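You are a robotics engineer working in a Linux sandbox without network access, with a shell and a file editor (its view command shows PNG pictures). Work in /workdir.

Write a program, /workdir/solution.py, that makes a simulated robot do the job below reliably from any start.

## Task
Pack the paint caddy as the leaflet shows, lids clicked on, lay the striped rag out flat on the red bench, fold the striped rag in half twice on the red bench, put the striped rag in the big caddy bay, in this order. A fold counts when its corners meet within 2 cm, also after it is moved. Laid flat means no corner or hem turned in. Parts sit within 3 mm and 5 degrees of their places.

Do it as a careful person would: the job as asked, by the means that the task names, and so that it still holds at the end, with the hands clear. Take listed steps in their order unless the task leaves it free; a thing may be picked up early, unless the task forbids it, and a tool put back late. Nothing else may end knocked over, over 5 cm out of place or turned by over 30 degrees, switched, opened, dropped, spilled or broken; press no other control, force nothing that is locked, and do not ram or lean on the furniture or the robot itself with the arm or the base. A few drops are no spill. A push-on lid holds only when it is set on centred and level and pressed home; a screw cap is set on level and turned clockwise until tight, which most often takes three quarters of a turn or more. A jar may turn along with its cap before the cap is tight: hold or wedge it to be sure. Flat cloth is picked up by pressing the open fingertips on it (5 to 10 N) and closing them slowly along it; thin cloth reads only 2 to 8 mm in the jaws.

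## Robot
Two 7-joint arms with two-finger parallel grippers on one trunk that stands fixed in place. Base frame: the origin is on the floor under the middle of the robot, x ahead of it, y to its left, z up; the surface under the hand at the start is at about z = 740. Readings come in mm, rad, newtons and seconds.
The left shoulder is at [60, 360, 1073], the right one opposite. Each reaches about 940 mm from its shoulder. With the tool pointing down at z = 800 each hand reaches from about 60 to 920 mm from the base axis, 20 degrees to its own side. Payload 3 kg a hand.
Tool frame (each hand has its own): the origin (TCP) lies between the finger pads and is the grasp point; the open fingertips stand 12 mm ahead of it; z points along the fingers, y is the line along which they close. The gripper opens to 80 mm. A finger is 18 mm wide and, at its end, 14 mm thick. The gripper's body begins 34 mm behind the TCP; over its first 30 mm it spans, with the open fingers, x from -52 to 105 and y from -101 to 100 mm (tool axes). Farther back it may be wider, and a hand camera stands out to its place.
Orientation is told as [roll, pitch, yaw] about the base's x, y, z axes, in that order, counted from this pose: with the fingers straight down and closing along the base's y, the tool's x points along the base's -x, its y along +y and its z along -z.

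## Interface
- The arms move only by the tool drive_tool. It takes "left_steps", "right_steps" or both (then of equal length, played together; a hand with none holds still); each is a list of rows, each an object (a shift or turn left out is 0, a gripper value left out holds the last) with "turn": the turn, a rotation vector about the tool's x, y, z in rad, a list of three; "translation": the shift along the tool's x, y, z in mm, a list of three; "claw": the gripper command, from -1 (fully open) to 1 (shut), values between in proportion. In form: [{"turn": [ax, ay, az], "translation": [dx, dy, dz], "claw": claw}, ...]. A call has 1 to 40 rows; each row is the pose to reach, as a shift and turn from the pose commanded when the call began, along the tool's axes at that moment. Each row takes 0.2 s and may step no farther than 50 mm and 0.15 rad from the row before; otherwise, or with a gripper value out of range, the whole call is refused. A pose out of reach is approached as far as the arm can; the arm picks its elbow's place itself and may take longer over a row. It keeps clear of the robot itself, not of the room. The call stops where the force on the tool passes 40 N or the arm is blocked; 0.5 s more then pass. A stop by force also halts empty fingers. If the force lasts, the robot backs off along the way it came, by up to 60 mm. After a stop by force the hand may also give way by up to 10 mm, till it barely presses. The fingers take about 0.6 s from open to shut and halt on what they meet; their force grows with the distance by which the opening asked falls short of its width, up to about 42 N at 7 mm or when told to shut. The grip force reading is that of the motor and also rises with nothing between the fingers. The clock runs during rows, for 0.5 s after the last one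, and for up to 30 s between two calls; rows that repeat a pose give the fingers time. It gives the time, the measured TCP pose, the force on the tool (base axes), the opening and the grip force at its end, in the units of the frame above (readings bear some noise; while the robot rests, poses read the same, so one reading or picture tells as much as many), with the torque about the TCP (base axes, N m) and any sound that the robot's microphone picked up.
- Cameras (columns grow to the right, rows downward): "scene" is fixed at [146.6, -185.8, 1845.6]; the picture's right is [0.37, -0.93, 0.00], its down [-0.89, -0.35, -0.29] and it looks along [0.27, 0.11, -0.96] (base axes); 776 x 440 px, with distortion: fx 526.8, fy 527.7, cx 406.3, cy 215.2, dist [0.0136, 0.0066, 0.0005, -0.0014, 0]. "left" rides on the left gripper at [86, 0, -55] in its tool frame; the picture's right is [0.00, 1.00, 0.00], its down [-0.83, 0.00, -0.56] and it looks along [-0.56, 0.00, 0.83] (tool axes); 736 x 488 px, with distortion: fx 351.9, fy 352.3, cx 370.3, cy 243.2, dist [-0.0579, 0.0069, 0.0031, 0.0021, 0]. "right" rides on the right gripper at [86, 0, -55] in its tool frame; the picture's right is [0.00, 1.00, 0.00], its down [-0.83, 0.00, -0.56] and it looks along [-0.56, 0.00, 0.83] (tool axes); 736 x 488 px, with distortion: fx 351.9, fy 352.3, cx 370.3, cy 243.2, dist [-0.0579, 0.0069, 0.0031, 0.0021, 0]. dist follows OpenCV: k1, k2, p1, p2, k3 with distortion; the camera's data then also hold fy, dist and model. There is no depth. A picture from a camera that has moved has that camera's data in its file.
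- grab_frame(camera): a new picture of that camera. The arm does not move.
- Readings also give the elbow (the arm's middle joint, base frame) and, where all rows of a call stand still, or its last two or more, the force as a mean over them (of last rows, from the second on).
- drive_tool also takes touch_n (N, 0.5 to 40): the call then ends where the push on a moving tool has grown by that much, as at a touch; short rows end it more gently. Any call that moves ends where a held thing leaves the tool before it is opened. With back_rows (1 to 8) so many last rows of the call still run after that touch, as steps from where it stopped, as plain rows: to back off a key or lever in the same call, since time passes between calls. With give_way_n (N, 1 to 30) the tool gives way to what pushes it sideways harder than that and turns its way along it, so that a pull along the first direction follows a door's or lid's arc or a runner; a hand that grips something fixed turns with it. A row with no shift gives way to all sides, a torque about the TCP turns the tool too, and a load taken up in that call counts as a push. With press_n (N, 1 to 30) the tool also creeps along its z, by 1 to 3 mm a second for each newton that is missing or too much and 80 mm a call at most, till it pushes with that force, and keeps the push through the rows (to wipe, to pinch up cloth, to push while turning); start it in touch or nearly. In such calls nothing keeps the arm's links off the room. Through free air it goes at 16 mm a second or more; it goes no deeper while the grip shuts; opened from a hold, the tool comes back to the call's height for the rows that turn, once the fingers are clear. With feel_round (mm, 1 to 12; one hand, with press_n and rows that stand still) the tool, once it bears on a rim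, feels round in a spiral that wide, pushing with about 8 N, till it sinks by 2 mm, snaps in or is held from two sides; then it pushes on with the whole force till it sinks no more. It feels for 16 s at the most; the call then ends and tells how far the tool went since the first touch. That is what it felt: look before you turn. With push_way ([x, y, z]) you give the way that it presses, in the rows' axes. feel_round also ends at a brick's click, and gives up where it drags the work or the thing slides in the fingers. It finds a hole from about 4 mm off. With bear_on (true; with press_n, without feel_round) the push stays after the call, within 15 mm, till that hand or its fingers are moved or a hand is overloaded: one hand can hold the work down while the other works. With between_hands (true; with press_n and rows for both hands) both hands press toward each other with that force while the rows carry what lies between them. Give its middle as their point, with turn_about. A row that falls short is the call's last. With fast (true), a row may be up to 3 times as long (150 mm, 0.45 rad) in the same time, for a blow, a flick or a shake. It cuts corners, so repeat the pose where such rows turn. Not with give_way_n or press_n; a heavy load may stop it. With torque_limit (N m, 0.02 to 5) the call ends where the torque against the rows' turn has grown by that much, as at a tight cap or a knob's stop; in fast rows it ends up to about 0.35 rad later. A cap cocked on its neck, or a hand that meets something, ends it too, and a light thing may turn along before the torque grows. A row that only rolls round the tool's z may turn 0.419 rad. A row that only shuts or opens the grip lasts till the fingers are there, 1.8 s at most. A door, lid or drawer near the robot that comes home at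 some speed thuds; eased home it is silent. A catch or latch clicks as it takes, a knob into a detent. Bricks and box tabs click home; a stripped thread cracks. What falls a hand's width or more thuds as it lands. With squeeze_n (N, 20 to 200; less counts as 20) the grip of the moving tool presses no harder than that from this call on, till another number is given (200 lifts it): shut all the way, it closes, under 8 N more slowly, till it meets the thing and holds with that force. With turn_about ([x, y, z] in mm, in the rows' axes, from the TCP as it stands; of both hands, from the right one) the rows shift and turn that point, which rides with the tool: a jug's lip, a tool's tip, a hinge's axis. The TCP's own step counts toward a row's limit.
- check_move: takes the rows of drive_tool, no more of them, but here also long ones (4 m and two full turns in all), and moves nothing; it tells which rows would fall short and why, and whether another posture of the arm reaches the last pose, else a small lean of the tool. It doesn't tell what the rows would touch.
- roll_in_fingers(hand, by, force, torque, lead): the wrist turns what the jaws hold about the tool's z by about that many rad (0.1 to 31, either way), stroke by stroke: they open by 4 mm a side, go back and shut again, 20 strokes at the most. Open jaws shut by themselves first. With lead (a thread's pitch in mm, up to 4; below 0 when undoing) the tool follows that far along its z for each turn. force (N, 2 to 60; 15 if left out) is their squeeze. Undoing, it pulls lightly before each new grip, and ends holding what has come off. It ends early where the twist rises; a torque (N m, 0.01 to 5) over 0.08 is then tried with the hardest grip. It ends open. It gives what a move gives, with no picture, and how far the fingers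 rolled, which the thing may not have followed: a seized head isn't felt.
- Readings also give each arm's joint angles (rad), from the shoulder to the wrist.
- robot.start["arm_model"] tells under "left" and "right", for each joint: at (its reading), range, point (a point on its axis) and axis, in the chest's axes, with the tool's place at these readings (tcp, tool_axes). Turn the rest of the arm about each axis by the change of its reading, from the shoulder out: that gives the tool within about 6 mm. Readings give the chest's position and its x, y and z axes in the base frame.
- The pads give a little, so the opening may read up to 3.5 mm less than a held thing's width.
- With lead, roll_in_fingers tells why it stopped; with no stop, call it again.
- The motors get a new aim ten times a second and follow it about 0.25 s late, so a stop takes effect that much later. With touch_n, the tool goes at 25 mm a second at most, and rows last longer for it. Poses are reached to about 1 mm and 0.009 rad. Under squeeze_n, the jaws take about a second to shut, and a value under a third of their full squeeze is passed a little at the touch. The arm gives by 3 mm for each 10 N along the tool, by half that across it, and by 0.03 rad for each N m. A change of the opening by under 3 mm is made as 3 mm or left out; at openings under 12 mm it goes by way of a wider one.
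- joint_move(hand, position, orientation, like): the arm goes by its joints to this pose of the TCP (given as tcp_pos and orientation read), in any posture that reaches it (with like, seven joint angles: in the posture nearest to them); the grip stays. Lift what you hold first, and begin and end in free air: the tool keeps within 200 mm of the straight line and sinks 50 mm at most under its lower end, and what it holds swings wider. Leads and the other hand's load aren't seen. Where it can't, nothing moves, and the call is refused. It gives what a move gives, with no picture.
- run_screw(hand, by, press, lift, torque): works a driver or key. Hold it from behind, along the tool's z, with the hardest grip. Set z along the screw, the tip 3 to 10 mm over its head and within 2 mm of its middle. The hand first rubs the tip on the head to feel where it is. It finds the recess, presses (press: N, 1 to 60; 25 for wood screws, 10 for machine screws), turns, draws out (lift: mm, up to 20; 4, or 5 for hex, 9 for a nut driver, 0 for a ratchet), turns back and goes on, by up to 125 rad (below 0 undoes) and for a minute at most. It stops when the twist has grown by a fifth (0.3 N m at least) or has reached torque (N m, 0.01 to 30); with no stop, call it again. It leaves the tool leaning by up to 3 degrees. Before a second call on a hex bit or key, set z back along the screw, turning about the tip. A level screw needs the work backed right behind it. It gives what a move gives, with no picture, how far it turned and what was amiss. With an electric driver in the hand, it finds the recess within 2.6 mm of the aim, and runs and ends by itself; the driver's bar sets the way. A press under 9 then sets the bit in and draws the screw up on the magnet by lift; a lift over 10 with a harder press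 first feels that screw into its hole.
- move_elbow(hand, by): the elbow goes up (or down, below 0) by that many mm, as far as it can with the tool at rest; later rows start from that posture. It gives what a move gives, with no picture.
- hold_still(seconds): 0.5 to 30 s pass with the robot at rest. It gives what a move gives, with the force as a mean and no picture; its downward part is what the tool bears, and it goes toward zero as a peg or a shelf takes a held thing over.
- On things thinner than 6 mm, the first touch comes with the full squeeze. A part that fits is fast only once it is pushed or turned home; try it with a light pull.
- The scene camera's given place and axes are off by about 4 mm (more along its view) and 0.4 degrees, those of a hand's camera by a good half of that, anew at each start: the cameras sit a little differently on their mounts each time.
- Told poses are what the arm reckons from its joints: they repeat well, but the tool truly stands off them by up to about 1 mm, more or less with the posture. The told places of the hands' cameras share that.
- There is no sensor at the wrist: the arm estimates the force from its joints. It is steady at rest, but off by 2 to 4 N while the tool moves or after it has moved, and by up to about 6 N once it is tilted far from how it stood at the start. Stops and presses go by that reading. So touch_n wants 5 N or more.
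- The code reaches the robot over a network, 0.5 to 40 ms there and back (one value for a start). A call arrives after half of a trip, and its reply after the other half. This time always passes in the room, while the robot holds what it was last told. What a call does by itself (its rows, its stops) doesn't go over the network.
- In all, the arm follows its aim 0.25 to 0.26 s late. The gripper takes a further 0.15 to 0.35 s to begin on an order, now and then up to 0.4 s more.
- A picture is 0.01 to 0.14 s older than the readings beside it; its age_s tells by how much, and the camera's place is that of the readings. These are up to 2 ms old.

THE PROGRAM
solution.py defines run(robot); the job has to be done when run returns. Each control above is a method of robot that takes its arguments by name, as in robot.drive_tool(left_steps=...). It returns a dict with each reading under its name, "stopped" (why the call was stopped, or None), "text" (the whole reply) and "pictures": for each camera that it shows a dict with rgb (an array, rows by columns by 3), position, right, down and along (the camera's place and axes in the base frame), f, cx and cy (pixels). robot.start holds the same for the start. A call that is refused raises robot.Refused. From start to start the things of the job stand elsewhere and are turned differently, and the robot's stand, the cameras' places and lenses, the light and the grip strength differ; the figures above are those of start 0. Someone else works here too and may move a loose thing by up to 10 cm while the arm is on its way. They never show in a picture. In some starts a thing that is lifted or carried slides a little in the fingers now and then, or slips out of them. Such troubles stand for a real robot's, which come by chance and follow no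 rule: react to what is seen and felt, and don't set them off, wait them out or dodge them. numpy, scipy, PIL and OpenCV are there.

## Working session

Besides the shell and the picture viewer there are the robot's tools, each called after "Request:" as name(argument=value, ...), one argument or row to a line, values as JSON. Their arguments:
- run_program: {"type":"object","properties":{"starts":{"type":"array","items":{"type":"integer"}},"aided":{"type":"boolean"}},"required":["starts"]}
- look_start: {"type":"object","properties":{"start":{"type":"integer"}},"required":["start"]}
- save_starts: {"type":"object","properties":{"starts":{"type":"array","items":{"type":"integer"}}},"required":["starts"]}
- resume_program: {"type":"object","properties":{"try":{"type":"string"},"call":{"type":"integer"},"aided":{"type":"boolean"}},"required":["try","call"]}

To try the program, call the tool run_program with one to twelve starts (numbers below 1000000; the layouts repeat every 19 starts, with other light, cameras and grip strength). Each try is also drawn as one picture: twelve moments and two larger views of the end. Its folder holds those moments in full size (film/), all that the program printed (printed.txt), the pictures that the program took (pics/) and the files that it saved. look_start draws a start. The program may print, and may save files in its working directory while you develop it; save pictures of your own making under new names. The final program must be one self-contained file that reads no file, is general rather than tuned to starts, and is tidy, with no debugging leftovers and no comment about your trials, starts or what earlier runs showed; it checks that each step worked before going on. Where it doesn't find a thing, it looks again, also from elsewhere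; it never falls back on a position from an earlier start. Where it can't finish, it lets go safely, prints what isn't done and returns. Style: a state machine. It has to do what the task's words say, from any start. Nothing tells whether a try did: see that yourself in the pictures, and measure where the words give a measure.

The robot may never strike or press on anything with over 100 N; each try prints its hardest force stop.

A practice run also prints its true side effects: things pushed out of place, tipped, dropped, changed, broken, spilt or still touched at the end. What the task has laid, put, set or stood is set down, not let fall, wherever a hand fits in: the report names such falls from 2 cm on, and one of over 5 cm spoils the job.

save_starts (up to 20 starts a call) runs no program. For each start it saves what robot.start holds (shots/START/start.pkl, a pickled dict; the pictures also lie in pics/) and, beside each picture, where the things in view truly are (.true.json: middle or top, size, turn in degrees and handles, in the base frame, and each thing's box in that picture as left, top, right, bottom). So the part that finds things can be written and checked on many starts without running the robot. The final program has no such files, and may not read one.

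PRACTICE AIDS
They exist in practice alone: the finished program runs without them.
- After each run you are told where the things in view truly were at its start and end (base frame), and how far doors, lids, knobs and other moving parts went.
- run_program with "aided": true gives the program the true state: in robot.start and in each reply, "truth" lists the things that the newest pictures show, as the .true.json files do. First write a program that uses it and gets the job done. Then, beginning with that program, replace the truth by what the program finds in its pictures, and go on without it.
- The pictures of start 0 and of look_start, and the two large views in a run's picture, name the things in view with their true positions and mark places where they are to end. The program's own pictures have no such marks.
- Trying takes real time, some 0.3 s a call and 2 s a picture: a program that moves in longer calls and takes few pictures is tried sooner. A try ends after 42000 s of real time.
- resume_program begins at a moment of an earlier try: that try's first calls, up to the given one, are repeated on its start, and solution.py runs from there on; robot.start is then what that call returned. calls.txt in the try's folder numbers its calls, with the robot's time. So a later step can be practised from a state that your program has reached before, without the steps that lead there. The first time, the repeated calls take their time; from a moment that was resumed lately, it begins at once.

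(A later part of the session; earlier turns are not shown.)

```bash
cd /workdir; ls; ls parts dev; wc -l parts/*; ls runs | tail -30
```

```text
dev
parts
pics
runs
shots
solution.py
start0
view
dev:
50_rag_tandem.py.txt
base0.py
build.sh
cam.py
colstat.py
e1.py
e2.py
e3.py
e4.py
e4_016.py
e4_021.py
e5.py
evalsight.py
last.sh
lg.sh
lib.py
mont.py
rl.py
rx.py
spy.py
summ.py
t2.py
t_confirm.py
t_dry.py
t_heap.py
t_rag.py
t_rag2.py
t_survey.py
tail.py

parts:
10_motion.py
20_sight.py
30_cell.py
40_pack.py
45_cloth.py
50_rag.py
90_main.py
   214 parts/10_motion.py
   526 parts/20_sight.py
   261 parts/30_cell.py
   562 parts/40_pack.py
   111 parts/45_cloth.py
   407 parts/50_rag.py
    31 parts/90_main.py
  2112 total
005_start9
006_start9
007_start9
008_start9
009_start9
010_start9
011_start9
012_start9
013_start9
014_start9
015_start9
016_start9
017_start9
018_start9
019_start9
020_start9
021_start9
022_start9
023_start38
023_start39
023_start40
023_start41
023_start43
023_start45
023_start46
023_start50
023_start51
023_start54
023_start55
023_start56
```

```bash
cd /workdir; cat parts/50_rag.py
```

```text
# ---------------------------------------------------------------- handling the rag
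# Work with both hands is planned in a frame that has the left hand on its +y side. A lane is such a frame on
# free bench; a path lists (distance still to go along its x, height of the hands).

PINCH_Z, HIGH_Z, CLEAR_Z = BENCH_Z + 19, BENCH_Z + 140, BENCH_Z + 290
TRAIL_PATH = [(550, 1255), (490, 1230), (90, 830), (0, 800)]
SPAN_PATH = [(300, 1020), (280, 990), (80, 800), (0, 765)]
SPREAD_PATH = [(340, 1045), (290, 1015), (70, 800), (0, 762)]
HALVE_PATH = [(275, 970), (205, 935), (25, 785), (0, 765)]
# Into the bay: (y in the caddy's frame, height, roll of the hand).
STOW_PATH = [(289, 762, 0.0), (239, 790, -0.25), (184, 815, -0.45), (114, 815, -0.45), (60, 790, -0.25), (15, 774, -0.3)]
CORNER_GRIP = np.array([16.0, 13.0])
HEM_GRIP, HEM_OPENING, HEM_ANCHOR, HEM_SHORT, HEM_ROLL, HEM_Z, HEM_MIDDLE = 22.0, 46.0, 0.0, 29.0, -0.4, 778.0, 10.0


def pair(gap, lean=0.0):
    """Both hands back to back on a frame's y axis, closing along its x."""
    return {hand: (np.array([0, SIDE[hand] * gap / 2, 0]), attitude(-SIDE[hand] * math.pi / 2, -lean)) for hand in HANDS}


def alone(hand, roll=0.0):
    """One hand at a frame's origin, closing along its y."""
    return {hand: (np.zeros(3), attitude(0.0, 0.0, roll))}


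def shifted(poses, frame, shift):
    """Poses of hands, given in a frame and shifted in it, in the base frame."""
    return {hand: (placed(frame, place + shift), turned(UP * frame[2]) @ axes) for hand, (place, axes) in poses.items()}


def eased(hand, place, axes):
    """High over the bench, a hand leans away from its shoulder if it needs to for its reach."""
    hinge = unit(np.cross(place - SHOULDER[hand], UP))
    for _ in range(18 if place[2] > HIGH_Z else 0):
        if stretch(hand, place, axes) > WRIST_FAR - 10:
            axes = turned(0.025 * hinge) @ axes
    return place, axes


def subframe(frame, x, y, yaw=0.0):
    return np.array([*placed(frame, (x, y)), frame[2] + yaw])


class Folder:
    """The states that lay the rag out flat, fold it twice and put it in the big bay."""

    def __init__(self, site):
        self.site, self.arms = site, site.arms
        self.spot = self.outline = self.frame = None
        self.way = 1.0
        self.tips = []
        self.hangs = self.spreads = 0
        self.done = 0

    # -- looking

    def blanked(self, hand, view):
        """A hand's picture without the caddy, the leaflet and the other arm."""
        self.site.hide_caddy(view)
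        self.site.hide_leaflet(view)
        place, axes = self.arms.pose(OTHER[hand])
        hull = place + HAND_HULL @ axes.T
        view.hide(hull)
        view.hide(np.vstack([hull[-4:], hull[-4:] - hull[-4:].mean(axis=0) + self.arms.reading[OTHER[hand] + "_elbow"]]))
        return view

    def see(self, hand, spot, distance):
        """The rag's outline near a spot; where part of it is out of sight, the hand looks again from elsewhere."""
        views = []
        for yaw in (0.0, 0.6, -0.6):
            target = at(spot + 0.2 * distance * heading(yaw), BENCH_Z)
            views.append(self.blanked(hand, self.site.look_at(hand, target, distance, attitude(yaw, 0.5))))
            self.outline = rag_on_bench(self.site, views)
            spot = self.spot = self.outline.middle
            if self.site.busy or not self.outline.cut.any():
                break
        return self.outline

    # -- planning and moving

    def can_pinch(self, poses):
        points = self.site.obstacles()
        return all(in_reach(hand, place, axes, 4) and clearance(place, axes, 46, points) > 2
                   for hand, (place, axes) in poses.items())

    def lane(self, footprint, stations, yaws):
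        """A frame in which a footprint lies on free bench and the hands can take their stations.

        The first of the yaws, and a place in line with the bay, are preferred.
        """
        site = self.site
        spots = Grid(site.bench, 640, 10.0).xy.reshape(-1, 2)
        spots = np.pad(spots[site.room(spots) > 0], ((0, 0), (0, 1)))
        best, least = None, np.inf
        for yaw in yaws:
            turn = np.array([0, 0, yaw])
            covered = spots[:, None, :2] + placed(turn, footprint)
            margins = [site.room(covered).min(axis=1) - 2]
            for hand, (place, axes) in [pose for poses in stations for pose in shifted(poses, turn, 0).items()]:
                span = stretch(hand, spots + place, axes)
                room = site.above_furniture(spots[:, None] + place + HAND_HULL @ axes.T).min(axis=1)
                margins.append(np.min([WRIST_FAR + 65 * (place[2] > HIGH_Z) - span, span - WRIST_NEAR - 15, room - 2], axis=0))
            cost = np.exp(-np.maximum(margins + 2 * margins[:1], 0) / 20).sum(axis=0) + 0.6 * abs(yaw - yaws[0])
            cost += abs(within(site.caddy, covered.mean(axis=1))[:, 0]) / 500
            cost[np.min(margins, axis=0) < 0] = np.inf
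            if cost.min() < least:
                best, least = np.array([*spots[cost.argmin(), :2], yaw]), cost.min()
        if best is None:
            raise Setback("there is no room for the rag on the bench")
        return best

    def follow(self, stations, **options):
        return self.arms.travel({hand: [eased(hand, *poses[hand]) for poses in stations]
                                 for hand in stations[0]}, **options)

    def closing_in(self, frame, gap, lean):
        """Stations high over a frame that take the hands from side by side to close together on its y axis."""
        return [shifted(pair(gap + share * (320 - gap), lean), subframe(frame, 0, 0, -share * frame[2]), (0, 0, CLEAR_Z))
                for share in (1.0, 0.75, 0.5, 0.25, 0.0)]

    def approach(self, poses, opening):
        routes = {hand: self.site.way(hand, place + 90 * UP, axes) for hand, (place, axes) in poses.items()}
        self.arms.travel(routes, opening=opening)

    def close_in(self, frame, gap, lean, opening):
        stations = self.closing_in(frame, gap, lean)
        self.arms.travel({hand: self.site.way(hand, *pose) for hand, pose in stations[0].items()}, opening=opening)
        self.follow(stations[1:])

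    def pinch(self, poses, opening, anchor=(0, 0)):
        """Press the open fingertips on the cloth and close them; a finger on the anchor's side stays where it is."""
        arms = self.arms
        self.follow([shifted(poses, np.zeros(3), 22 * UP)], opening=opening)
        self.follow([poses], touch_n=10)
        arms.jaws(list(poses), [opening] * 3, press_n=7.5)
        gaps = [*np.linspace(opening, 13, int(opening / 7))[1:], 0, 0, 0, 0]
        lagging = [opening, *gaps[:-4], 8, 5, 5]
        self.site.busy += list(poses)
        arms.play({hand: [(arms.aim[hand][0] + at(anchor, 0) * (opening - lag) / 2, axes, gap)
                          for gap, lag in zip(gaps, lagging)] for hand, (_, axes) in poses.items()}, press_n=7.5)
        self.check_hold()

    def holds(self, hand):
        return 0.7 < self.arms.width(hand) < 25

    def check_hold(self):
        for hand in self.site.busy:
            if not self.holds(hand):
                raise Setback(f"the rag is not in the {hand} hand")

    def drape(self, frame, way, path, size, yaws, rise, later=(), taut=False):
        """Lift the rag off a frame, turn with it to a free lane, and lay it down along that; gives the lane."""
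        arms, hands = self.arms, self.site.busy
        grips = {hand: (at(within(frame, arms.aim[hand][0]), 0), turned(-UP * frame[2]) @ arms.aim[hand][1])
                 for hand in hands}
        start, *onward = [np.array([-way * togo, 0, z]) for togo, z in path]
        footprint = border(size[0] / 2, size[1] / 2, 9) + (way * (20 - size[0] / 2), 0)
        lane = self.lane(footprint, [shifted(grips, np.zeros(3), shift) for shift in [start, *onward]] + list(later), yaws)
        self.spot = placed(lane, footprint.mean(axis=0))
        before, after = (angles(hands[0], *poses[hands[0]])[0][0] for poses in (arms.aim, shifted(grips, lane, start)))
        change = subframe(lane, start[0], 0) - frame
        change[2] = after - before + wrap(change[2] - after + before)
        self.follow([shifted(grips, frame + share * change, (0, 0, rise + share * (start[2] - rise)))
                     for share in np.linspace(0, 1, 7)], speed=180)
        self.check_hold()
        if taut:
            gain = self.pull_taut()
            grips = {hand: (place + (0, SIDE[hand] * gain / 2, 0), axes) for hand, (place, axes) in grips.items()}
        self.follow([shifted(grips, lane, shift) for shift in onward], speed=140)
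        self.check_hold()
        return lane

    def pull_taut(self):
        """Draw the hands apart till the edge between them is straight; tells by how much."""
        arms = self.arms
        before = arms.aim["left"][0] - arms.aim["right"][0]

        def spread(by, **options):
            return self.follow([{hand: (place + SIDE[hand] * unit(before) * by / 2, axes)
                                 for hand, (place, axes) in arms.aim.items()}], **options)

        spread(-8)
        if not spread(50, speed=10, touch_n=5):
            raise Setback("the rag's edge does not come taut")
        spread(-6)
        return max(norm(arms.aim["left"][0] - arms.aim["right"][0]) - norm(before), 0.0)

    def let_go(self, opening=40, exits=((0, 0, 90),)):
        arms, hands = self.arms, self.site.busy
        self.site.busy = []
        arms.jaws(hands, [opening])
        self.follow([{hand: (arms.aim[hand][0] + step, arms.aim[hand][1]) for hand in hands} for step in exits], speed=90)

    def set_aside(self):
        """Put down on free bench whatever of the rag the hands hold."""
        places = [self.arms.aim[hand][0] for hand in HANDS[::-1] if hand in self.site.busy]
        frame = between(*places) if len(places) == 2 else at(places[0], 0)
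        height = max(places[0][2], BENCH_Z + 150)
        self.drape(frame, -1, [(60, height), (0, BENCH_Z + 45)], (260, 400), (0.0, -0.5, 0.5), height)
        self.let_go(JAW)

    # -- laying it flat

    def read_rag(self):
        """See how the rag lies, and go on from there."""
        site = self.site
        site.clutter, self.done = np.zeros((0, 3)), 0
        if "left" not in site.mounts:
            site.mounts["left"] = np.zeros(6)
            site.calibrate_camera("left")
        if self.spot is None:
            views = [self.blanked(hand, view) for hand, view in zip(HANDS, site.overview(self.hangs + 1))]
            self.spot = rag_on_bench(site, views).middle
        outline = self.see("left", self.spot, 470)
        corners = outline.corners()
        gaps, (short, long) = outline.gaps(corners), side_lengths(corners)
        if (abs(short - RAG_SHORT).max() < 13 and abs(long - RAG_LONG).max() < 15 and gaps.max() < 12
                and outline.area > 0.94 * RAG_LONG * RAG_SHORT):
            self.done = 1
            return State.FOLD_ONCE
        for way, ends, length in sorted([(1, [1, 2], long[0]), (-1, [0, 3], long[1])], key=lambda e: gaps[e[1]].max()):
            poses = shifted(pair(length - 2 * CORNER_GRIP[1]), between(*corners[ends]), (-way * CORNER_GRIP[0], 0, PINCH_Z))
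            if (self.spreads < 3 and outline.area > 0.7 * RAG_LONG * RAG_SHORT and abs(length - RAG_LONG) < 20
                    and gaps[ends].max() < 12 and self.can_pinch(poses)):
                self.approach(poses, 40)
                self.pinch(poses, 40)
                self.way = way
                return State.SPREAD_RAG
        self.tips = outline.tips()
        return State.HANG_RAG

    def tip_grip(self, depth):
        """A hand and its pose for pinching one of the rag's tips, and the way that tip points."""
        for hand in HANDS:
            for tip in self.tips:
                outward = bearing(-self.outline.inward(tip))
                place = at(tip - depth * heading(outward), PINCH_Z)
                for lean, spin in itertools.product((0.0, -0.15, 0.15, -0.3, 0.3), (-2, -1, -3, 2, 1, 3)):
                    poses = {hand: (place, attitude(outward + spin * math.pi / 4, lean))}
                    if self.can_pinch(poses):
                        return hand, poses, outward
        raise Setback("the rag is out of reach")

    def hang_rag(self):
        """Lift the rag by a tip and trail it onto the bench: what hangs lowest, and lies last, is a corner."""
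        site, arms = self.site, self.arms
        self.hangs, self.spreads = self.hangs + 1, 0
        depth, opening = (19, 40) if self.hangs % 3 else (45, 28)
        hand, poses, outward = self.tip_grip(depth)
        place, axes = poses[hand]
        site.go(hand, place + 100 * UP, axes, opening=opening)
        self.pinch(poses, opening)
        if hand == "right":
            self.set_aside()
            return State.READ_RAG
        facing = np.clip(wrap(bearing(axes[:, 1]) - outward + 0.8) - 0.8, -2.6, 0.9)
        frame = at(place, bearing(axes[:, 1]) - facing)
        tail = {h: (np.array([-450, 0, PINCH_Z]), attitude(-math.pi / 2 * (h == "left"))) for h in HANDS}
        lane = self.drape(frame, 1, TRAIL_PATH, (500, 200), np.radians([90, 75, 105, 60, 120]), BENCH_Z + 170, [tail])
        outline = self.see("right", placed(lane, (-370, 0)), 380)
        self.tips = outline.points[[within(lane, outline.points)[:, 0].argmin()]]
        if norm(self.tips[0] - lane[:2]) > 410:
            return State.SPAN_RAG
        arms.move(hand, at(arms.aim[hand][0], BENCH_Z + 40))
        self.let_go(JAW)
        return State.HANG_RAG

    def span_rag(self):
        """Hold the rag by two opposite corners and lay it so that a long edge from the right hand lies on top."""
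        arms, outline, tip = self.arms, self.outline, self.tips[0]
        axis = unit(arms.aim["left"][0][:2] - tip)
        stripes = outline.stripes(tip + 50 * axis, 70)
        way = math.copysign(1, wrap(bearing(stripes) - bearing(axis), math.pi))
        inward = outline.inward(tip)
        poses = {"right": (at(tip + 20 * inward, PINCH_Z), attitude(bearing(inward) + way * 0.7))}
        if not self.can_pinch(poses):
            raise Setback("the rag's corner is out of reach")
        self.approach(poses, 40)
        self.pinch(poses, 40)
        frame = between(arms.aim["right"][0], arms.aim["left"][0])
        peak = {"left": (np.array([-way * 225, 105, PINCH_Z]), attitude(way * 0.6 - math.pi / 2))}
        lane = self.drape(frame, way, SPAN_PATH, (250, 500), np.radians([0, 12, -12, 24, -24, -36]), BENCH_Z + 200, [peak])
        self.site.busy = ["left"]
        self.let_go(60)
        self.site.busy = ["right"]
        held = arms.aim["right"][0][:2]
        expected = held + (RAG_LONG - 12) * heading(lane[2] + math.pi / 2 + way * 0.6)
        peaks = [peak for peak in self.see("left", expected, 330).tips()
                 if abs(norm(peak - held) - RAG_LONG + 18) < 28 and norm(peak - expected) < 140]
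        if not peaks:
            raise Setback("the rag's next corner is not to be seen")
        frame = between(held, peaks[0])
        grip = (way * CORNER_GRIP[0], norm(peaks[0] - held) / 2 - CORNER_GRIP[1], PINCH_Z)
        poses = shifted({"left": pair(0)["left"]}, frame, grip)
        if not self.can_pinch(poses):
            raise Setback("the rag's next corner is out of reach")
        self.approach(poses, 40)
        self.pinch(poses, 40)
        self.way = -way
        return State.SPREAD_RAG

    def spread_rag(self):
        """Held by the two corners of a long edge, the rag hangs open and can be laid out."""
        self.spreads += 1
        frame = between(self.arms.aim["right"][0], self.arms.aim["left"][0])
        middle = np.array([-self.way * 125, 0, -math.pi / 2])
        halving = self.closing_in(middle, 190, 0.25) + [shifted(pair(190, 0.25), middle, (0, 0, PINCH_Z))]
        self.drape(frame, self.way, SPREAD_PATH, (RAG_SHORT + 10, RAG_LONG), np.radians([6, 0, -6, 14, 22, 30]),
                   BENCH_Z + 220, halving, taut=True)
        self.let_go()
        return State.READ_RAG

    # -- folding it and putting it away

    def fold_once(self):
        """Lift the rag by its short middle line, so that its halves hang together, and lay it down so."""
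        corners = self.outline.corners()
        frame = between(corners[[0, 3]].mean(axis=0), corners[[1, 2]].mean(axis=0))
        frame[2] = wrap(frame[2] + 0.35, math.pi) - 0.35
        poses = shifted(pair(190, 0.25), frame, (0, 0, PINCH_Z + 1))
        if not self.can_pinch(poses):
            self.tips = self.outline.tips()
            return State.HANG_RAG
        self.close_in(frame, 190, 0.25, 40)
        self.pinch(poses, 40)
        later = [shifted(alone(hand), np.zeros(3), (RAG_LONG / 4 - 12, y, PINCH_Z - 5))
                 for hand, y in (("left", -RAG_SHORT / 2 - 30), ("right", 20))]
        lane = self.drape(frame, -1, HALVE_PATH, (RAG_LONG / 2 + 10, RAG_SHORT), np.radians([0, -7, 7, -14, 14, -21]),
                          HALVE_PATH[0][1], later)
        self.let_go()
        corners = self.see("left", self.spot, 340).corners(lane[2])
        depths, widths = side_lengths(corners)
        if abs(depths - RAG_LONG / 2).max() > 14 or abs(widths - RAG_SHORT).max() > 20:
            raise Setback("the corners of the first fold do not meet")
        self.frame, self.done = between(corners[:2].mean(axis=0), corners[2:].mean(axis=0)), 2
        return State.FOLD_TWICE

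    def fold_twice(self):
        """Take both layers by the middle of the hem next to the caddy and lay it over on the opposite one."""
        arms = self.arms
        lifted, target = (subframe(self.frame, HEM_MIDDLE, side * RAG_SHORT / 2) for side in (-1, 1))
        poses = shifted(alone("left"), lifted, (0, HEM_GRIP, PINCH_Z + 3))
        self.approach(poses, HEM_OPENING)
        self.pinch(poses, HEM_OPENING, HEM_ANCHOR * heading(lifted[2] + math.pi / 2))
        start, low = at(arms.aim["left"][0], lifted[2]), arms.aim["left"][0][2]

        def arc(shares):
            goal = subframe(target, 0, -HEM_SHORT)
            self.follow([shifted(alone("left", HEM_ROLL * min(1.0, 1.2 * share)), start + share * (goal - start),
                                 (0, 0, low + share * (HEM_Z - low) + 95 * math.sin(math.pi * share)))
                         for share in shares], speed=120)
            self.check_hold()

        arc(np.arange(1, 6) / 10)
        found, score = match_pattern([self.site.look("left")], self.outline.pattern(target, 60), BENCH_Z + 3, target,
                                     30, target[2] + np.radians(np.arange(-4, 4.1, 1)), 1.0)
        print("DRIFT", (found - target).round(2), score)
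        target = found if score > 0.4 else target
        arc(np.arange(6, 11) / 10)
        onward = at(heading(target[2] + math.pi / 2), 0)
        self.let_go(36, [30 * onward + 12 * UP, 42 * onward + 60 * UP])
        corners = self.see("left", placed(target, (0, -70)), 300).corners(self.frame[2])
        lengths, widths = side_lengths(corners)
        if abs(lengths - RAG_LONG / 2).max() > 25 or abs(widths - RAG_SHORT / 2).max() > 20:
            raise Setback("the corners of the second fold do not meet")
        self.frame, self.done = at(corners[:2].mean(axis=0), bearing(corners[1] - corners[0])), 3
        return State.STOW_RAG

    def stow_rag(self):
        """Draw the folded rag by its crease over the caddy's side, so that its layers never hang free."""
        site, arms, frame = self.site, self.arms, self.frame
        site.find_caddy_from_above()
        poses = shifted(alone("right"), frame, (0, 8, PINCH_Z + 3))
        self.approach(poses, 44)
        self.pinch(poses, 44, heading(frame[2] + math.pi / 2))
        lined_up = (0.6 * STOW_PATH[0][0] + 0.4 * within(site.caddy, frame[:2])[1], *STOW_PATH[0][1:])
        stations = [shifted(alone("right", roll), site.caddy, (0, y, z))
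                    for y, z, roll in [lined_up] + STOW_PATH]
        self.follow([{"right": (at(arms.aim["right"][0], lined_up[1]), arms.aim["right"][1])}] + stations, speed=70)
        self.check_hold()
        onward = at(heading(site.caddy[2] - math.pi / 2), 0)
        arms.move("right", arms.aim["right"][0] + 4 * onward - 9 * UP, touch_n=8)
        self.let_go(26, [3 * onward + 15 * UP, 10 * onward + 50 * UP])
        return State.CHECK_BAY

    def check_bay(self):
        site = self.site
        self.outline = rag_in_bay(site, site.find_caddy_from_above())
        self.done = 4
        return State.DONE

    def recover(self):
        """After a setback: put the rag down if it is still held, rise clear and look for it anew."""
        site = self.site
        empty = [hand for hand in site.busy if not self.holds(hand)]
        site.busy = [hand for hand in site.busy if hand not in empty]
        for hand in empty:
            self.arms.travel({hand: site.way(hand, *PARKING[hand])}, opening=JAW)
        if site.busy and max(self.arms.place(hand)[2] for hand in site.busy) < BENCH_Z + 50:
            self.let_go()
        elif site.busy:
            self.set_aside()
        site.retreat()
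        self.spot = None
        return State.READ_RAG
```

```bash
cd /workdir; cat parts/10_motion.py parts/45_cloth.py parts/90_main.py; cat dev/e5.py dev/build.sh dev/lib.py dev/lg.sh dev/spy.py
```

```text
import enum
import itertools
import math

import cv2
import numpy as np
from scipy import ndimage
from scipy.optimize import least_squares
from scipy.spatial.transform import Rotation

HANDS = ("left", "right")
OTHER = {"left": "right", "right": "left"}
SIDE = {"left": 1.0, "right": -1.0}
UP = np.array([0.0, 0.0, 1.0])
FINGERS_DOWN = np.diag([-1.0, 1.0, -1.0])
TIP = 12.0
JAW = 80.0
SHOULDER = {hand: np.array([60.0, 360.0 * SIDE[hand], 1073.0]) for hand in HANDS}
WRIST_NEAR, WRIST_FAR = 235.0, 700.0
HAND_HULL = np.array([(x, side * y, z) for x, y, z in (
    (0, 36, TIP), (-52, 101, -34), (0, 101, -34), (40, 101, -34), (108, 30, -34), (-85, 30, -100), (85, 30, -100),
    (-85, 85, -100), (0, 85, -100), (85, 85, -100), (-85, 85, -250), (85, 85, -250)) for side in (-1, 1)])


class Setback(Exception):
    """A step did not work as it should."""


def attitude(yaw=0.0, pitch=0.0, roll=0.0):
    """Tool axes (as columns) for an orientation in the robot's convention."""
    return Rotation.from_euler("xyz", [roll, pitch, yaw]).as_matrix() @ FINGERS_DOWN


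def turned(vector):
    return Rotation.from_rotvec(vector).as_matrix()


def turn_between(a, b):
    """Rotation vector, in the axes of a, that takes the axes a to the axes b."""
    return Rotation.from_matrix(a.T @ b).as_rotvec()


def wrap(angle, period=2 * math.pi):
    return (angle + period / 2) % period - period / 2


def heading(angle):
    return np.array([math.cos(angle), math.sin(angle)])


def bearing(vector):
    return math.atan2(vector[1], vector[0])


def norm(vector):
    return float(np.linalg.norm(vector))


def unit(vector):
    return np.asarray(vector, float) / max(norm(vector), 1e-9)


def at(xy, z):
    return np.array([xy[0], xy[1], z], float)


def stretch(hand, place, axes=FINGERS_DOWN):
    """Distance from the shoulder to the wrist with the tool at this pose."""
    arm = np.asarray(place, float) - 207 * axes[:, 2] - SHOULDER[hand]
    along = arm @ axes[:, 2]
    return np.hypot(along, np.sqrt(np.maximum((arm * arm).sum(axis=-1) - along ** 2, 0)) - 88)


def angles(hand, place, axes):
    """Yaw, pitch and roll of a pose, the yaw wound as the wrist can take it, and the wrist's twist."""
    roll, pitch, yaw = Rotation.from_matrix(axes @ FINGERS_DOWN).as_euler("xyz")
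    outward = bearing(place - 207 * axes[:, 2] - SHOULDER[hand])
    twist = wrap(SIDE[hand] * (yaw - outward) + 0.785)
    return np.array([outward + SIDE[hand] * (twist - 0.785), pitch, roll]), twist


def in_reach(hand, place, axes, spare=0.0):
    return (WRIST_NEAR <= stretch(hand, place, axes) <= WRIST_FAR - spare
            and abs(angles(hand, place, axes)[1]) < 2.7)


def clearance(place, axes, opening, points):
    """How far the hand at this pose stays from points that stand on the bench."""
    x, y, z = ((points - place) @ axes).T
    y, half = abs(y), opening / 2
    parts = [(-10, 10, half, half + 16, TIP), (-11, 11, half, half + 28, -15),
             (-52, 40, -1e3, 101, -34), (40, 108, -1e3, 30, -34), (-85, 85, -1e3, 85, -100)]
    return min(np.max([x0 - x, x - x1, y0 - y, y - y1, 2 * (z - front)], axis=0).min()
               for x0, x1, y0, y1, front in parts)


def lowest_of_hand(place, axes, opening):
    corners = [(x, y * side, z) for side in (-1, 1) for x, y, z in (
        (-9, opening / 2 + 14, TIP), (9, opening / 2 + 14, TIP), (-52, 101, -34), (40, 101, -34), (105, 30, -34))]
    return float((place + np.array(corners) @ axes.T)[:, 2].min())


class Arms:
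    """Moves the hands through poses given in the base frame."""

    def __init__(self, robot):
        self.robot = robot
        self.reading = robot.start
        self.aim = {hand: self.pose(hand) for hand in HANDS}
        self.heard = ""

    def pose(self, hand):
        roll, pitch, yaw = self.reading[hand + "_orientation"]
        return np.array(self.reading[hand + "_tcp_pos"], float), attitude(yaw, pitch, roll)

    def place(self, hand):
        return self.pose(hand)[0]

    def width(self, hand):
        return float(self.reading[hand + "_gripper_width"])

    def force(self, hand):
        return np.array(self.reading[hand + "_contact_force"], float)

    def _steps(self, hand, poses):
        origin, axes = self.aim[hand]
        steps = []
        for place, facing, opening in poses:
            step = {"translation": (axes.T @ (place - origin)).tolist(), "turn": turn_between(axes, facing).tolist()}
            if opening is not None:
                step["claw"] = float(np.clip(1 - 2 * opening / JAW, -1, 1))
            steps.append(step)
        return steps

    def allows(self, hand, route):
        steps = self._steps(hand, [(place, axes, None) for place, axes in route])
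        return "short" not in self.robot.check_move(**{hand + "_steps": steps})["text"]

    def play(self, rows, **options):
        """Play rows of (place, axes, opening or None) for each hand; true if a wanted touch ended them."""
        for first in range(0, len(next(iter(rows.values()))), 40):
            part = {hand: poses[first:first + 40] for hand, poses in rows.items()}
            steps = {hand + "_steps": self._steps(hand, poses) for hand, poses in part.items()}
            self.reading = self.robot.drive_tool(**steps, **options)
            stopped, text = self.reading["stopped"], self.reading["text"]
            self.heard += "".join(line for line in text.splitlines() if line.startswith("heard"))
            missed = 0.0
            for hand, poses in part.items():
                (place, facing, _), (here, axes) = poses[-1], self.pose(hand)
                off = max(norm(here - place), 125 * norm(turn_between(axes, facing)))
                self.aim[hand] = (here, axes) if stopped or off > 5 or "press_n" in options else (place, facing)
                missed = max(missed, off)
            if stopped and "touch_n" in options and "the force on the tool" in stopped:
                return True
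            if stopped:
                raise Setback(f"the move was stopped ({stopped})")
            if "out of reach" in text and missed > 6:
                raise Setback("a hand fell short of its aim")
        return False

    def unwind(self, hand, place, axes):
        """Go to a pose in free air by the joints, ending with the elbow up."""
        (yaw, pitch, roll), twist = angles(hand, place, axes)
        like = [-SIDE[hand] * bearing(place - SHOULDER[hand]), -0.1, 0.0, 2.2, 0.0, 1.0 + pitch, twist - 0.785]
        self.reading = self.robot.joint_move(hand=hand, position=place.tolist(), like=[float(q) for q in like],
                                             orientation=[float(roll), float(pitch), float(wrap(yaw))])
        self.aim[hand] = self.pose(hand)

    def route(self, hand, place, axes, height):
        """Poses that lead up to a height, across, round the shoulder if need be, and down to a pose."""
        start, facing = self.aim[hand]
        first, last = at(start, max(start[2], height)), at(place, max(place[2], height))
        before, after = angles(hand, first, facing)[0], angles(hand, last, axes)[0]
        route = [(first, facing)]
        for share in np.arange(1, 6) / 6:
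            via, turn = first + share * (last - first), attitude(*(before + share * (after - before)))
            while stretch(hand, via, turn) < WRIST_NEAR + 10:
                via = via + 5 * unit(at(via - SHOULDER[hand], 0))
            route.append((via, turn))
        return route + [(last, axes), (np.asarray(place, float), axes)]

    def travel(self, routes, speed=240.0, spin=0.7, opening=None, **options):
        """Take hands along routes of (place, axes) together, easing in and out."""
        legs = {}
        for hand, route in routes.items():
            poses = [self.aim[hand]] + [(np.asarray(p, float), a) for p, a in route]
            times = [max(norm(b[0] - a[0]) / speed, norm(turn_between(a[1], b[1])) / spin, 1e-6)
                     for a, b in zip(poses, poses[1:])]
            legs[hand] = poses, np.concatenate([[0.0], np.cumsum(times)])
        needed = max(times[-1] for _, times in legs.values()) / 0.2
        count = 1
        while True:
            index = np.arange(count)
            pace = np.minimum(1.0, (np.minimum(index, index[::-1]) + 1) * 0.4)
            if pace.sum() >= needed:
                break
            count += 1
        rows = {}
        for hand, (poses, times) in legs.items():
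            rows[hand] = []
            gap = opening.get(hand) if isinstance(opening, dict) else opening
            for t in np.cumsum(pace) / pace.sum() * times[-1]:
                k = int(np.clip(np.searchsorted(times, t) - 1, 0, len(poses) - 2))
                share = (t - times[k]) / (times[k + 1] - times[k])
                (p, a), (q, b) = poses[k], poses[k + 1]
                rows[hand].append((p + share * (q - p), a @ turned(share * turn_between(a, b)), gap))
        return self.play(rows, **options)

    def move(self, hand, place, axes=None, **options):
        return self.travel({hand: [(place, self.aim[hand][1] if axes is None else axes)]}, **options)

    def jaws(self, hands, openings, **options):
        """Step the fingers through these openings with the hands at rest."""
        return self.play({hand: [(*self.aim[hand], gap) for gap in openings] for hand in hands}, **options)


# ---------------------------------------------------------------- seeing the rag

RAG_LONG, RAG_SHORT = 429.0, 292.0
QUADRANTS = np.array([(-1, -1), (1, -1), (1, 1), (-1, 1)])


def tint(colours, channel):
    """How far red outweighs another channel."""
    return (colours[..., 0] - colours[..., channel]) / (colours[..., 0] + colours[..., channel] + 1e-3)


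class Outline:
    """The rag's shape from above: of the cells that look like cloth, the patch with the most stripes."""

    def __init__(self, grid, cloth, blue, shown):
        blobs, count = ndimage.label(ndimage.binary_opening(cloth & shown, np.ones((2, 2))))
        striped = ndimage.sum_labels(blue & (blobs > 0), blobs, np.arange(count + 1)) * grid.cell ** 2
        if striped.max() < 150:
            raise Setback("the rag is not to be seen")
        self.grid = grid
        self.mask = ndimage.binary_fill_holes(blobs == striped.argmax())
        self.blue = blue & self.mask
        contours = cv2.findContours(self.mask.astype(np.uint8), cv2.RETR_EXTERNAL, cv2.CHAIN_APPROX_NONE)[0]
        cells = tuple(max(contours, key=len)[:, 0, ::-1].T)
        self.points = grid.xy[cells]
        self.cut = ndimage.binary_dilation(~shown, iterations=3)[cells]
        self.middle = grid.xy[self.mask].mean(axis=0)
        self.area = self.mask.sum() * grid.cell ** 2

    def corners(self, yaw=None):
        """Where its four straightened sides meet, in the order of QUADRANTS for a frame at about this yaw.

        Without a yaw, the frame's y runs along the longer sides.
        """
        middle, size, degrees = cv2.minAreaRect(self.points.astype(np.float32))
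        turn = math.radians(degrees) + (math.pi / 2 if size[0] > size[1] else 0.0)
        turn = wrap(turn, math.pi) if yaw is None else yaw + wrap(turn - yaw, math.pi / 2)
        lines = []
        for angle in turn + np.arange(-2, 2) * math.pi / 2:
            out, along = within(np.array([*middle, angle]), self.points).T
            side = (out > out.max() - 30) & (abs(along) < 0.85 * along.max())
            slope, offset = least_squares(lambda line: line[0] * along[side] + line[1] - out[side] if side.any() else 0,
                                          (0.0, out.max() - 3), loss="soft_l1").x
            normal = heading(angle) - np.clip(slope, -0.3, 0.3) * heading(angle + math.pi / 2)
            lines.append([*normal, normal @ middle + offset + self.grid.cell / 2])
        meeting = np.stack([lines, np.roll(lines, -1, axis=0)], axis=1)
        return np.linalg.solve(meeting[..., :2], meeting[..., 2:])[..., 0]

    def gaps(self, spots):
        """How far the outline stays from each of these spots."""
        return np.linalg.norm(self.points - spots[:, None], axis=2).min(axis=1)

    def near(self, spot, reach):
        return np.linalg.norm(self.grid.xy - spot, axis=2) < reach

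    def inward(self, tip):
        return unit(self.grid.xy[self.mask & self.near(tip, 45)].mean(axis=0) - tip)

    def tips(self):
        """Where the outline comes to a point, those most like a corner first."""
        disc = cv2.getStructuringElement(cv2.MORPH_ELLIPSE, (int(22 / self.grid.cell) * 2 + 1,) * 2).astype(np.float32)
        filled = self.grid.read(cv2.filter2D(self.mask.astype(np.float32), -1, disc / disc.sum()), self.points)
        pointed = (filled == ndimage.minimum_filter1d(filled, 31, mode="wrap")) & (filled < 0.47)
        pointed &= ~ndimage.maximum_filter1d(self.cut, 9, mode="wrap")
        merit = np.linalg.norm(self.points - self.middle, axis=1) / 1500 - filled
        return self.points[pointed][np.argsort(-merit[pointed])]

    def stripes(self, spot, reach):
        """The direction of the stripes near a spot; they run along the rag's long sides."""
        slope_x, slope_y = np.gradient(cv2.GaussianBlur(self.blue.astype(np.float32), (0, 0), 1.5))
        return heading(np.angle(((slope_x + 1j * slope_y)[self.near(spot, reach)] ** 2).sum()) / 2 + math.pi / 2)

    def pattern(self, frame, reach):
        """A pattern, in this frame, by which to find again the part of the outline near the frame's x axis."""
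        local = within(frame, self.grid.xy)
        depth = ndimage.distance_transform_edt(self.mask) + ndimage.distance_transform_edt(~self.mask)
        band = (depth * self.grid.cell < 9) & (abs(local[..., 1]) < reach)
        return [(local[band & self.mask][::3], NOT_BARE, 1.0), (local[band & ~self.mask][::3], votes(BARE), 1.0)]


def side_lengths(corners):
    """Lengths of the two sides along x, and of the two along y."""
    return np.linalg.norm(np.roll(corners, -1, axis=0) - corners, axis=1).reshape(2, 2).T


def between(right, left):
    """The frame midway between two spots whose y axis runs from the first to the second."""
    return np.array([*(right + left)[:2] / 2, wrap(bearing(left - right) - math.pi / 2)])


def rag_on_bench(site, views):
    grid = Grid(site.bench, 640, 2.0)
    cells = grid.level(BENCH_Z + 3)
    seen = np.array([view.classes_at(cells) for view in views])
    redness = np.array([tint(view.colours_at(cells), 1) for view in views])
    shown = (seen != HIDDEN) & site.on_bench(cells, 8)
    if not np.isin(seen[shown], BARE).any():
        raise Setback("the bench is not to be seen")
    bare = shown & (redness > 0.58 * np.median(redness[shown & np.isin(seen, BARE)]))
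    return Outline(grid, ~bare.any(axis=0), (seen == BLUE).any(axis=0), shown.any(axis=0))


def rag_in_bay(site, view):
    grid = Grid(placed(site.caddy, BAY_MIDDLE), 260, 1.5)
    cells = grid.level(CADDY_FLOOR + 5)
    seen, warmth = view.classes_at(cells), tint(view.colours_at(cells), 2)
    rim = placed(site.caddy, [[at(BAY_MIDDLE + xy, CADDY_TOP) for xy in border(*(BAY_HALF + 3), 20)]])
    shown = (seen != HIDDEN) & (within(site.caddy, grid.xy)[..., 1] > BAY_MIDDLE[1] - BAY_HALF[1] - 10)
    return Outline(grid, warmth < 0.72 * np.median(tint(view.colours_at(rim), 2)), seen == BLUE, shown)


# ---------------------------------------------------------------- the job

RAG_STEPS = ("laid out flat", "folded once", "folded twice", "in the big bay")


def run(robot):
    site = Workplace(robot)
    packer, folder = Packer(site), Folder(site)
    packing = {State.SURVEY: packer.survey, State.CHOOSE: packer.choose, State.SEARCH: packer.search,
               State.PICK: packer.pick, State.SET_DOWN: packer.set_down, State.SEAT_POT: packer.seat_pot,
               State.FIT_LID: packer.fit_lid, State.LAY_BRUSH: packer.lay_brush, State.TRIM_BRUSH: packer.trim_brush,
               State.CHECK_CADDY: packer.check_caddy, State.RECOVER: packer.recover}
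    folding = {State.READ_RAG: folder.read_rag, State.HANG_RAG: folder.hang_rag, State.SPAN_RAG: folder.span_rag,
               State.SPREAD_RAG: folder.spread_rag, State.FOLD_ONCE: folder.fold_once,
               State.FOLD_TWICE: folder.fold_twice, State.STOW_RAG: folder.stow_rag,
               State.CHECK_BAY: folder.check_bay, State.RECOVER: folder.recover}
    state = State.SURVEY
    for steps, patience in ((packing, 10), (folding, 3)):
        setbacks = 0
        while state in steps:
            print("==", state.name, packer.name if steps is packing else "")
            try:
                state = steps[state]()
            except (Setback, robot.Refused) as trouble:
                print(f"SETBACK {state.name}: {trouble}")
                setbacks += 1
                state = State.RECOVER if setbacks < patience else State.GIVE_UP
            if folder.hangs > 5:
                state = State.GIVE_UP

# ---- dev hooks
_ch = Folder.check_hold
def _check_hold(self):
    for h in self.site.busy: self.site.robot.grab_frame(camera=h)
    _ch(self)
Folder.check_hold = _check_hold
_co = Outline.corners
def _corners(self, yaw=None):
    c = _co(self, yaw)
    print('QUAD', side_lengths(c).round().tolist(), self.gaps(c).round().tolist(), round(self.area / RAG_LONG / RAG_SHORT, 3), c.round().astype(int).tolist())
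    return c
Outline.corners = _corners
_la = Folder.lane
def _lane(self, *a):
    l = _la(self, *a); print('LANE', l.round(2).tolist()); return l
Folder.lane = _lane
_cb = Folder.check_bay
def _check_bay(self):
    try: return _cb(self)
    finally:
        self.outline.corners()
        s = self.site; s.look_at('right', at(placed(s.caddy, (90, 140)), 750), 190, attitude(s.caddy[2] + 2.2, 0.1))
Folder.check_bay = _check_bay
#!/bin/bash
cd /workdir; cat parts/*.py dev/spy.py "$@" dev/tail.py > solution.py; python3 -c "import ast;ast.parse(open('/workdir/solution.py').read())" && wc -l solution.py
import sys,time,collections,functools; sys.path.insert(0,'/workdir/dev')
from rl import *; from mont import mont
for _f in sorted(glob.glob('/workdir/parts/*.py')): exec(compile(open(_f).read(),_f,'exec'))
np.set_printoptions(precision=2,suppress=True,linewidth=200)
PAL=np.array([(0,0,0),(90,90,150),(0,0,255),(120,170,200),(255,255,255),(0,128,255),(0,255,255),(255,80,0),(0,200,0),(90,90,90)],np.uint8)
@functools.cache
def gains_of(d,c):
    f=sorted(p for p in glob.glob(f'{d}/*_{c}.png') if not os.path.basename(p).startswith('000'))[0]
    return white_balance(cv2.imread(f)[:,:,::-1])
def V(l,m=np.zeros(6)):
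    c=l['kw']['camera']; pic=getpic(l)
    v=View(pic,l[c+'_gripper_width'],m[c] if isinstance(m,dict) else m,gains_of(os.path.dirname(l['png']),c)); v.rgb=pic['rgb']; return v
def both(v): return [v.rgb[::-1,::-1,::-1],PAL[v.classes][::-1,::-1]]
class Fake: pass
def fake_site(l):
    r=Fake(); r.start=l; return Workplace(r)
#!/bin/bash
# compact log
grep -v -E "^PIC|pic (left|right|scene)" $1/printed.txt | sed -E "s/'size': \[[^]]*\], //; s/'foot_top_z'/z/; s/\{'name': //; s/'centre': //; s/\.0([],])/\1/g; s/, /,/g; s/ r=[0-9.]+//" | cut -c1-${2:-230}

import pickle as _pk, time as _tm
class Spy:
    def __init__(s, robot):
        s._r = robot; s.start = robot.start; s.Refused = robot.Refused; s.n = 0; s.log = []; s.truth = {}; s.t0=_tm.time()
        s._note(robot.start)
    def _note(s, r):
        for t in r.get('truth') or []: s.truth[t['name']] = t
    def __getattr__(s, name):
        def call(**kw):
            t = _tm.time()
            try: r = getattr(s._r, name)(**kw)
            except s.Refused as e:
                print('  REFUSED', name, e); raise
            s.n += 1; s._note(r)
            d = {k: v for k, v in r.items() if k != 'pictures'}
            d['call'] = name; d['kw'] = kw; d['n'] = s.n
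            d['cams'] = {c: {k: v for k, v in p.items() if k != 'rgb'} for c, p in (r.get('pictures') or {}).items()}
            with open('log.pkl', 'ab') as f: _pk.dump(d, f)
            if name in ('drive_tool', 'joint_move', 'hold_still', 'move_elbow'):
                hs = [h for h in ('left', 'right') if h + '_steps' in kw or kw.get('hand') == h] or ['left', 'right']
                known = ('time', 'left_', 'right_', 'chest', 'left joints', 'right joints')
                extra = [l for l in r['text'].split('\n') if not l.startswith(known)]
                o = {k: v for k, v in kw.items() if not k.endswith('_steps')}
                print(f"  #{s.n} t={r['time']} r={_tm.time()-t:.1f}", *[f"{h[0].upper()}{len(kw.get(h+'_steps',[]))} {r[h+'_tcp_pos']} o{r[h+'_orientation']} F{r[h+'_contact_force']} w{r[h+'_gripper_width']}" for h in hs], o or '', extra or '')
            elif name == 'grab_frame': print(f"  #{s.n} pic {kw['camera']}")
            else: print(f"  #{s.n} {name} {r['text'][:200]}")
            return r
        return call
```

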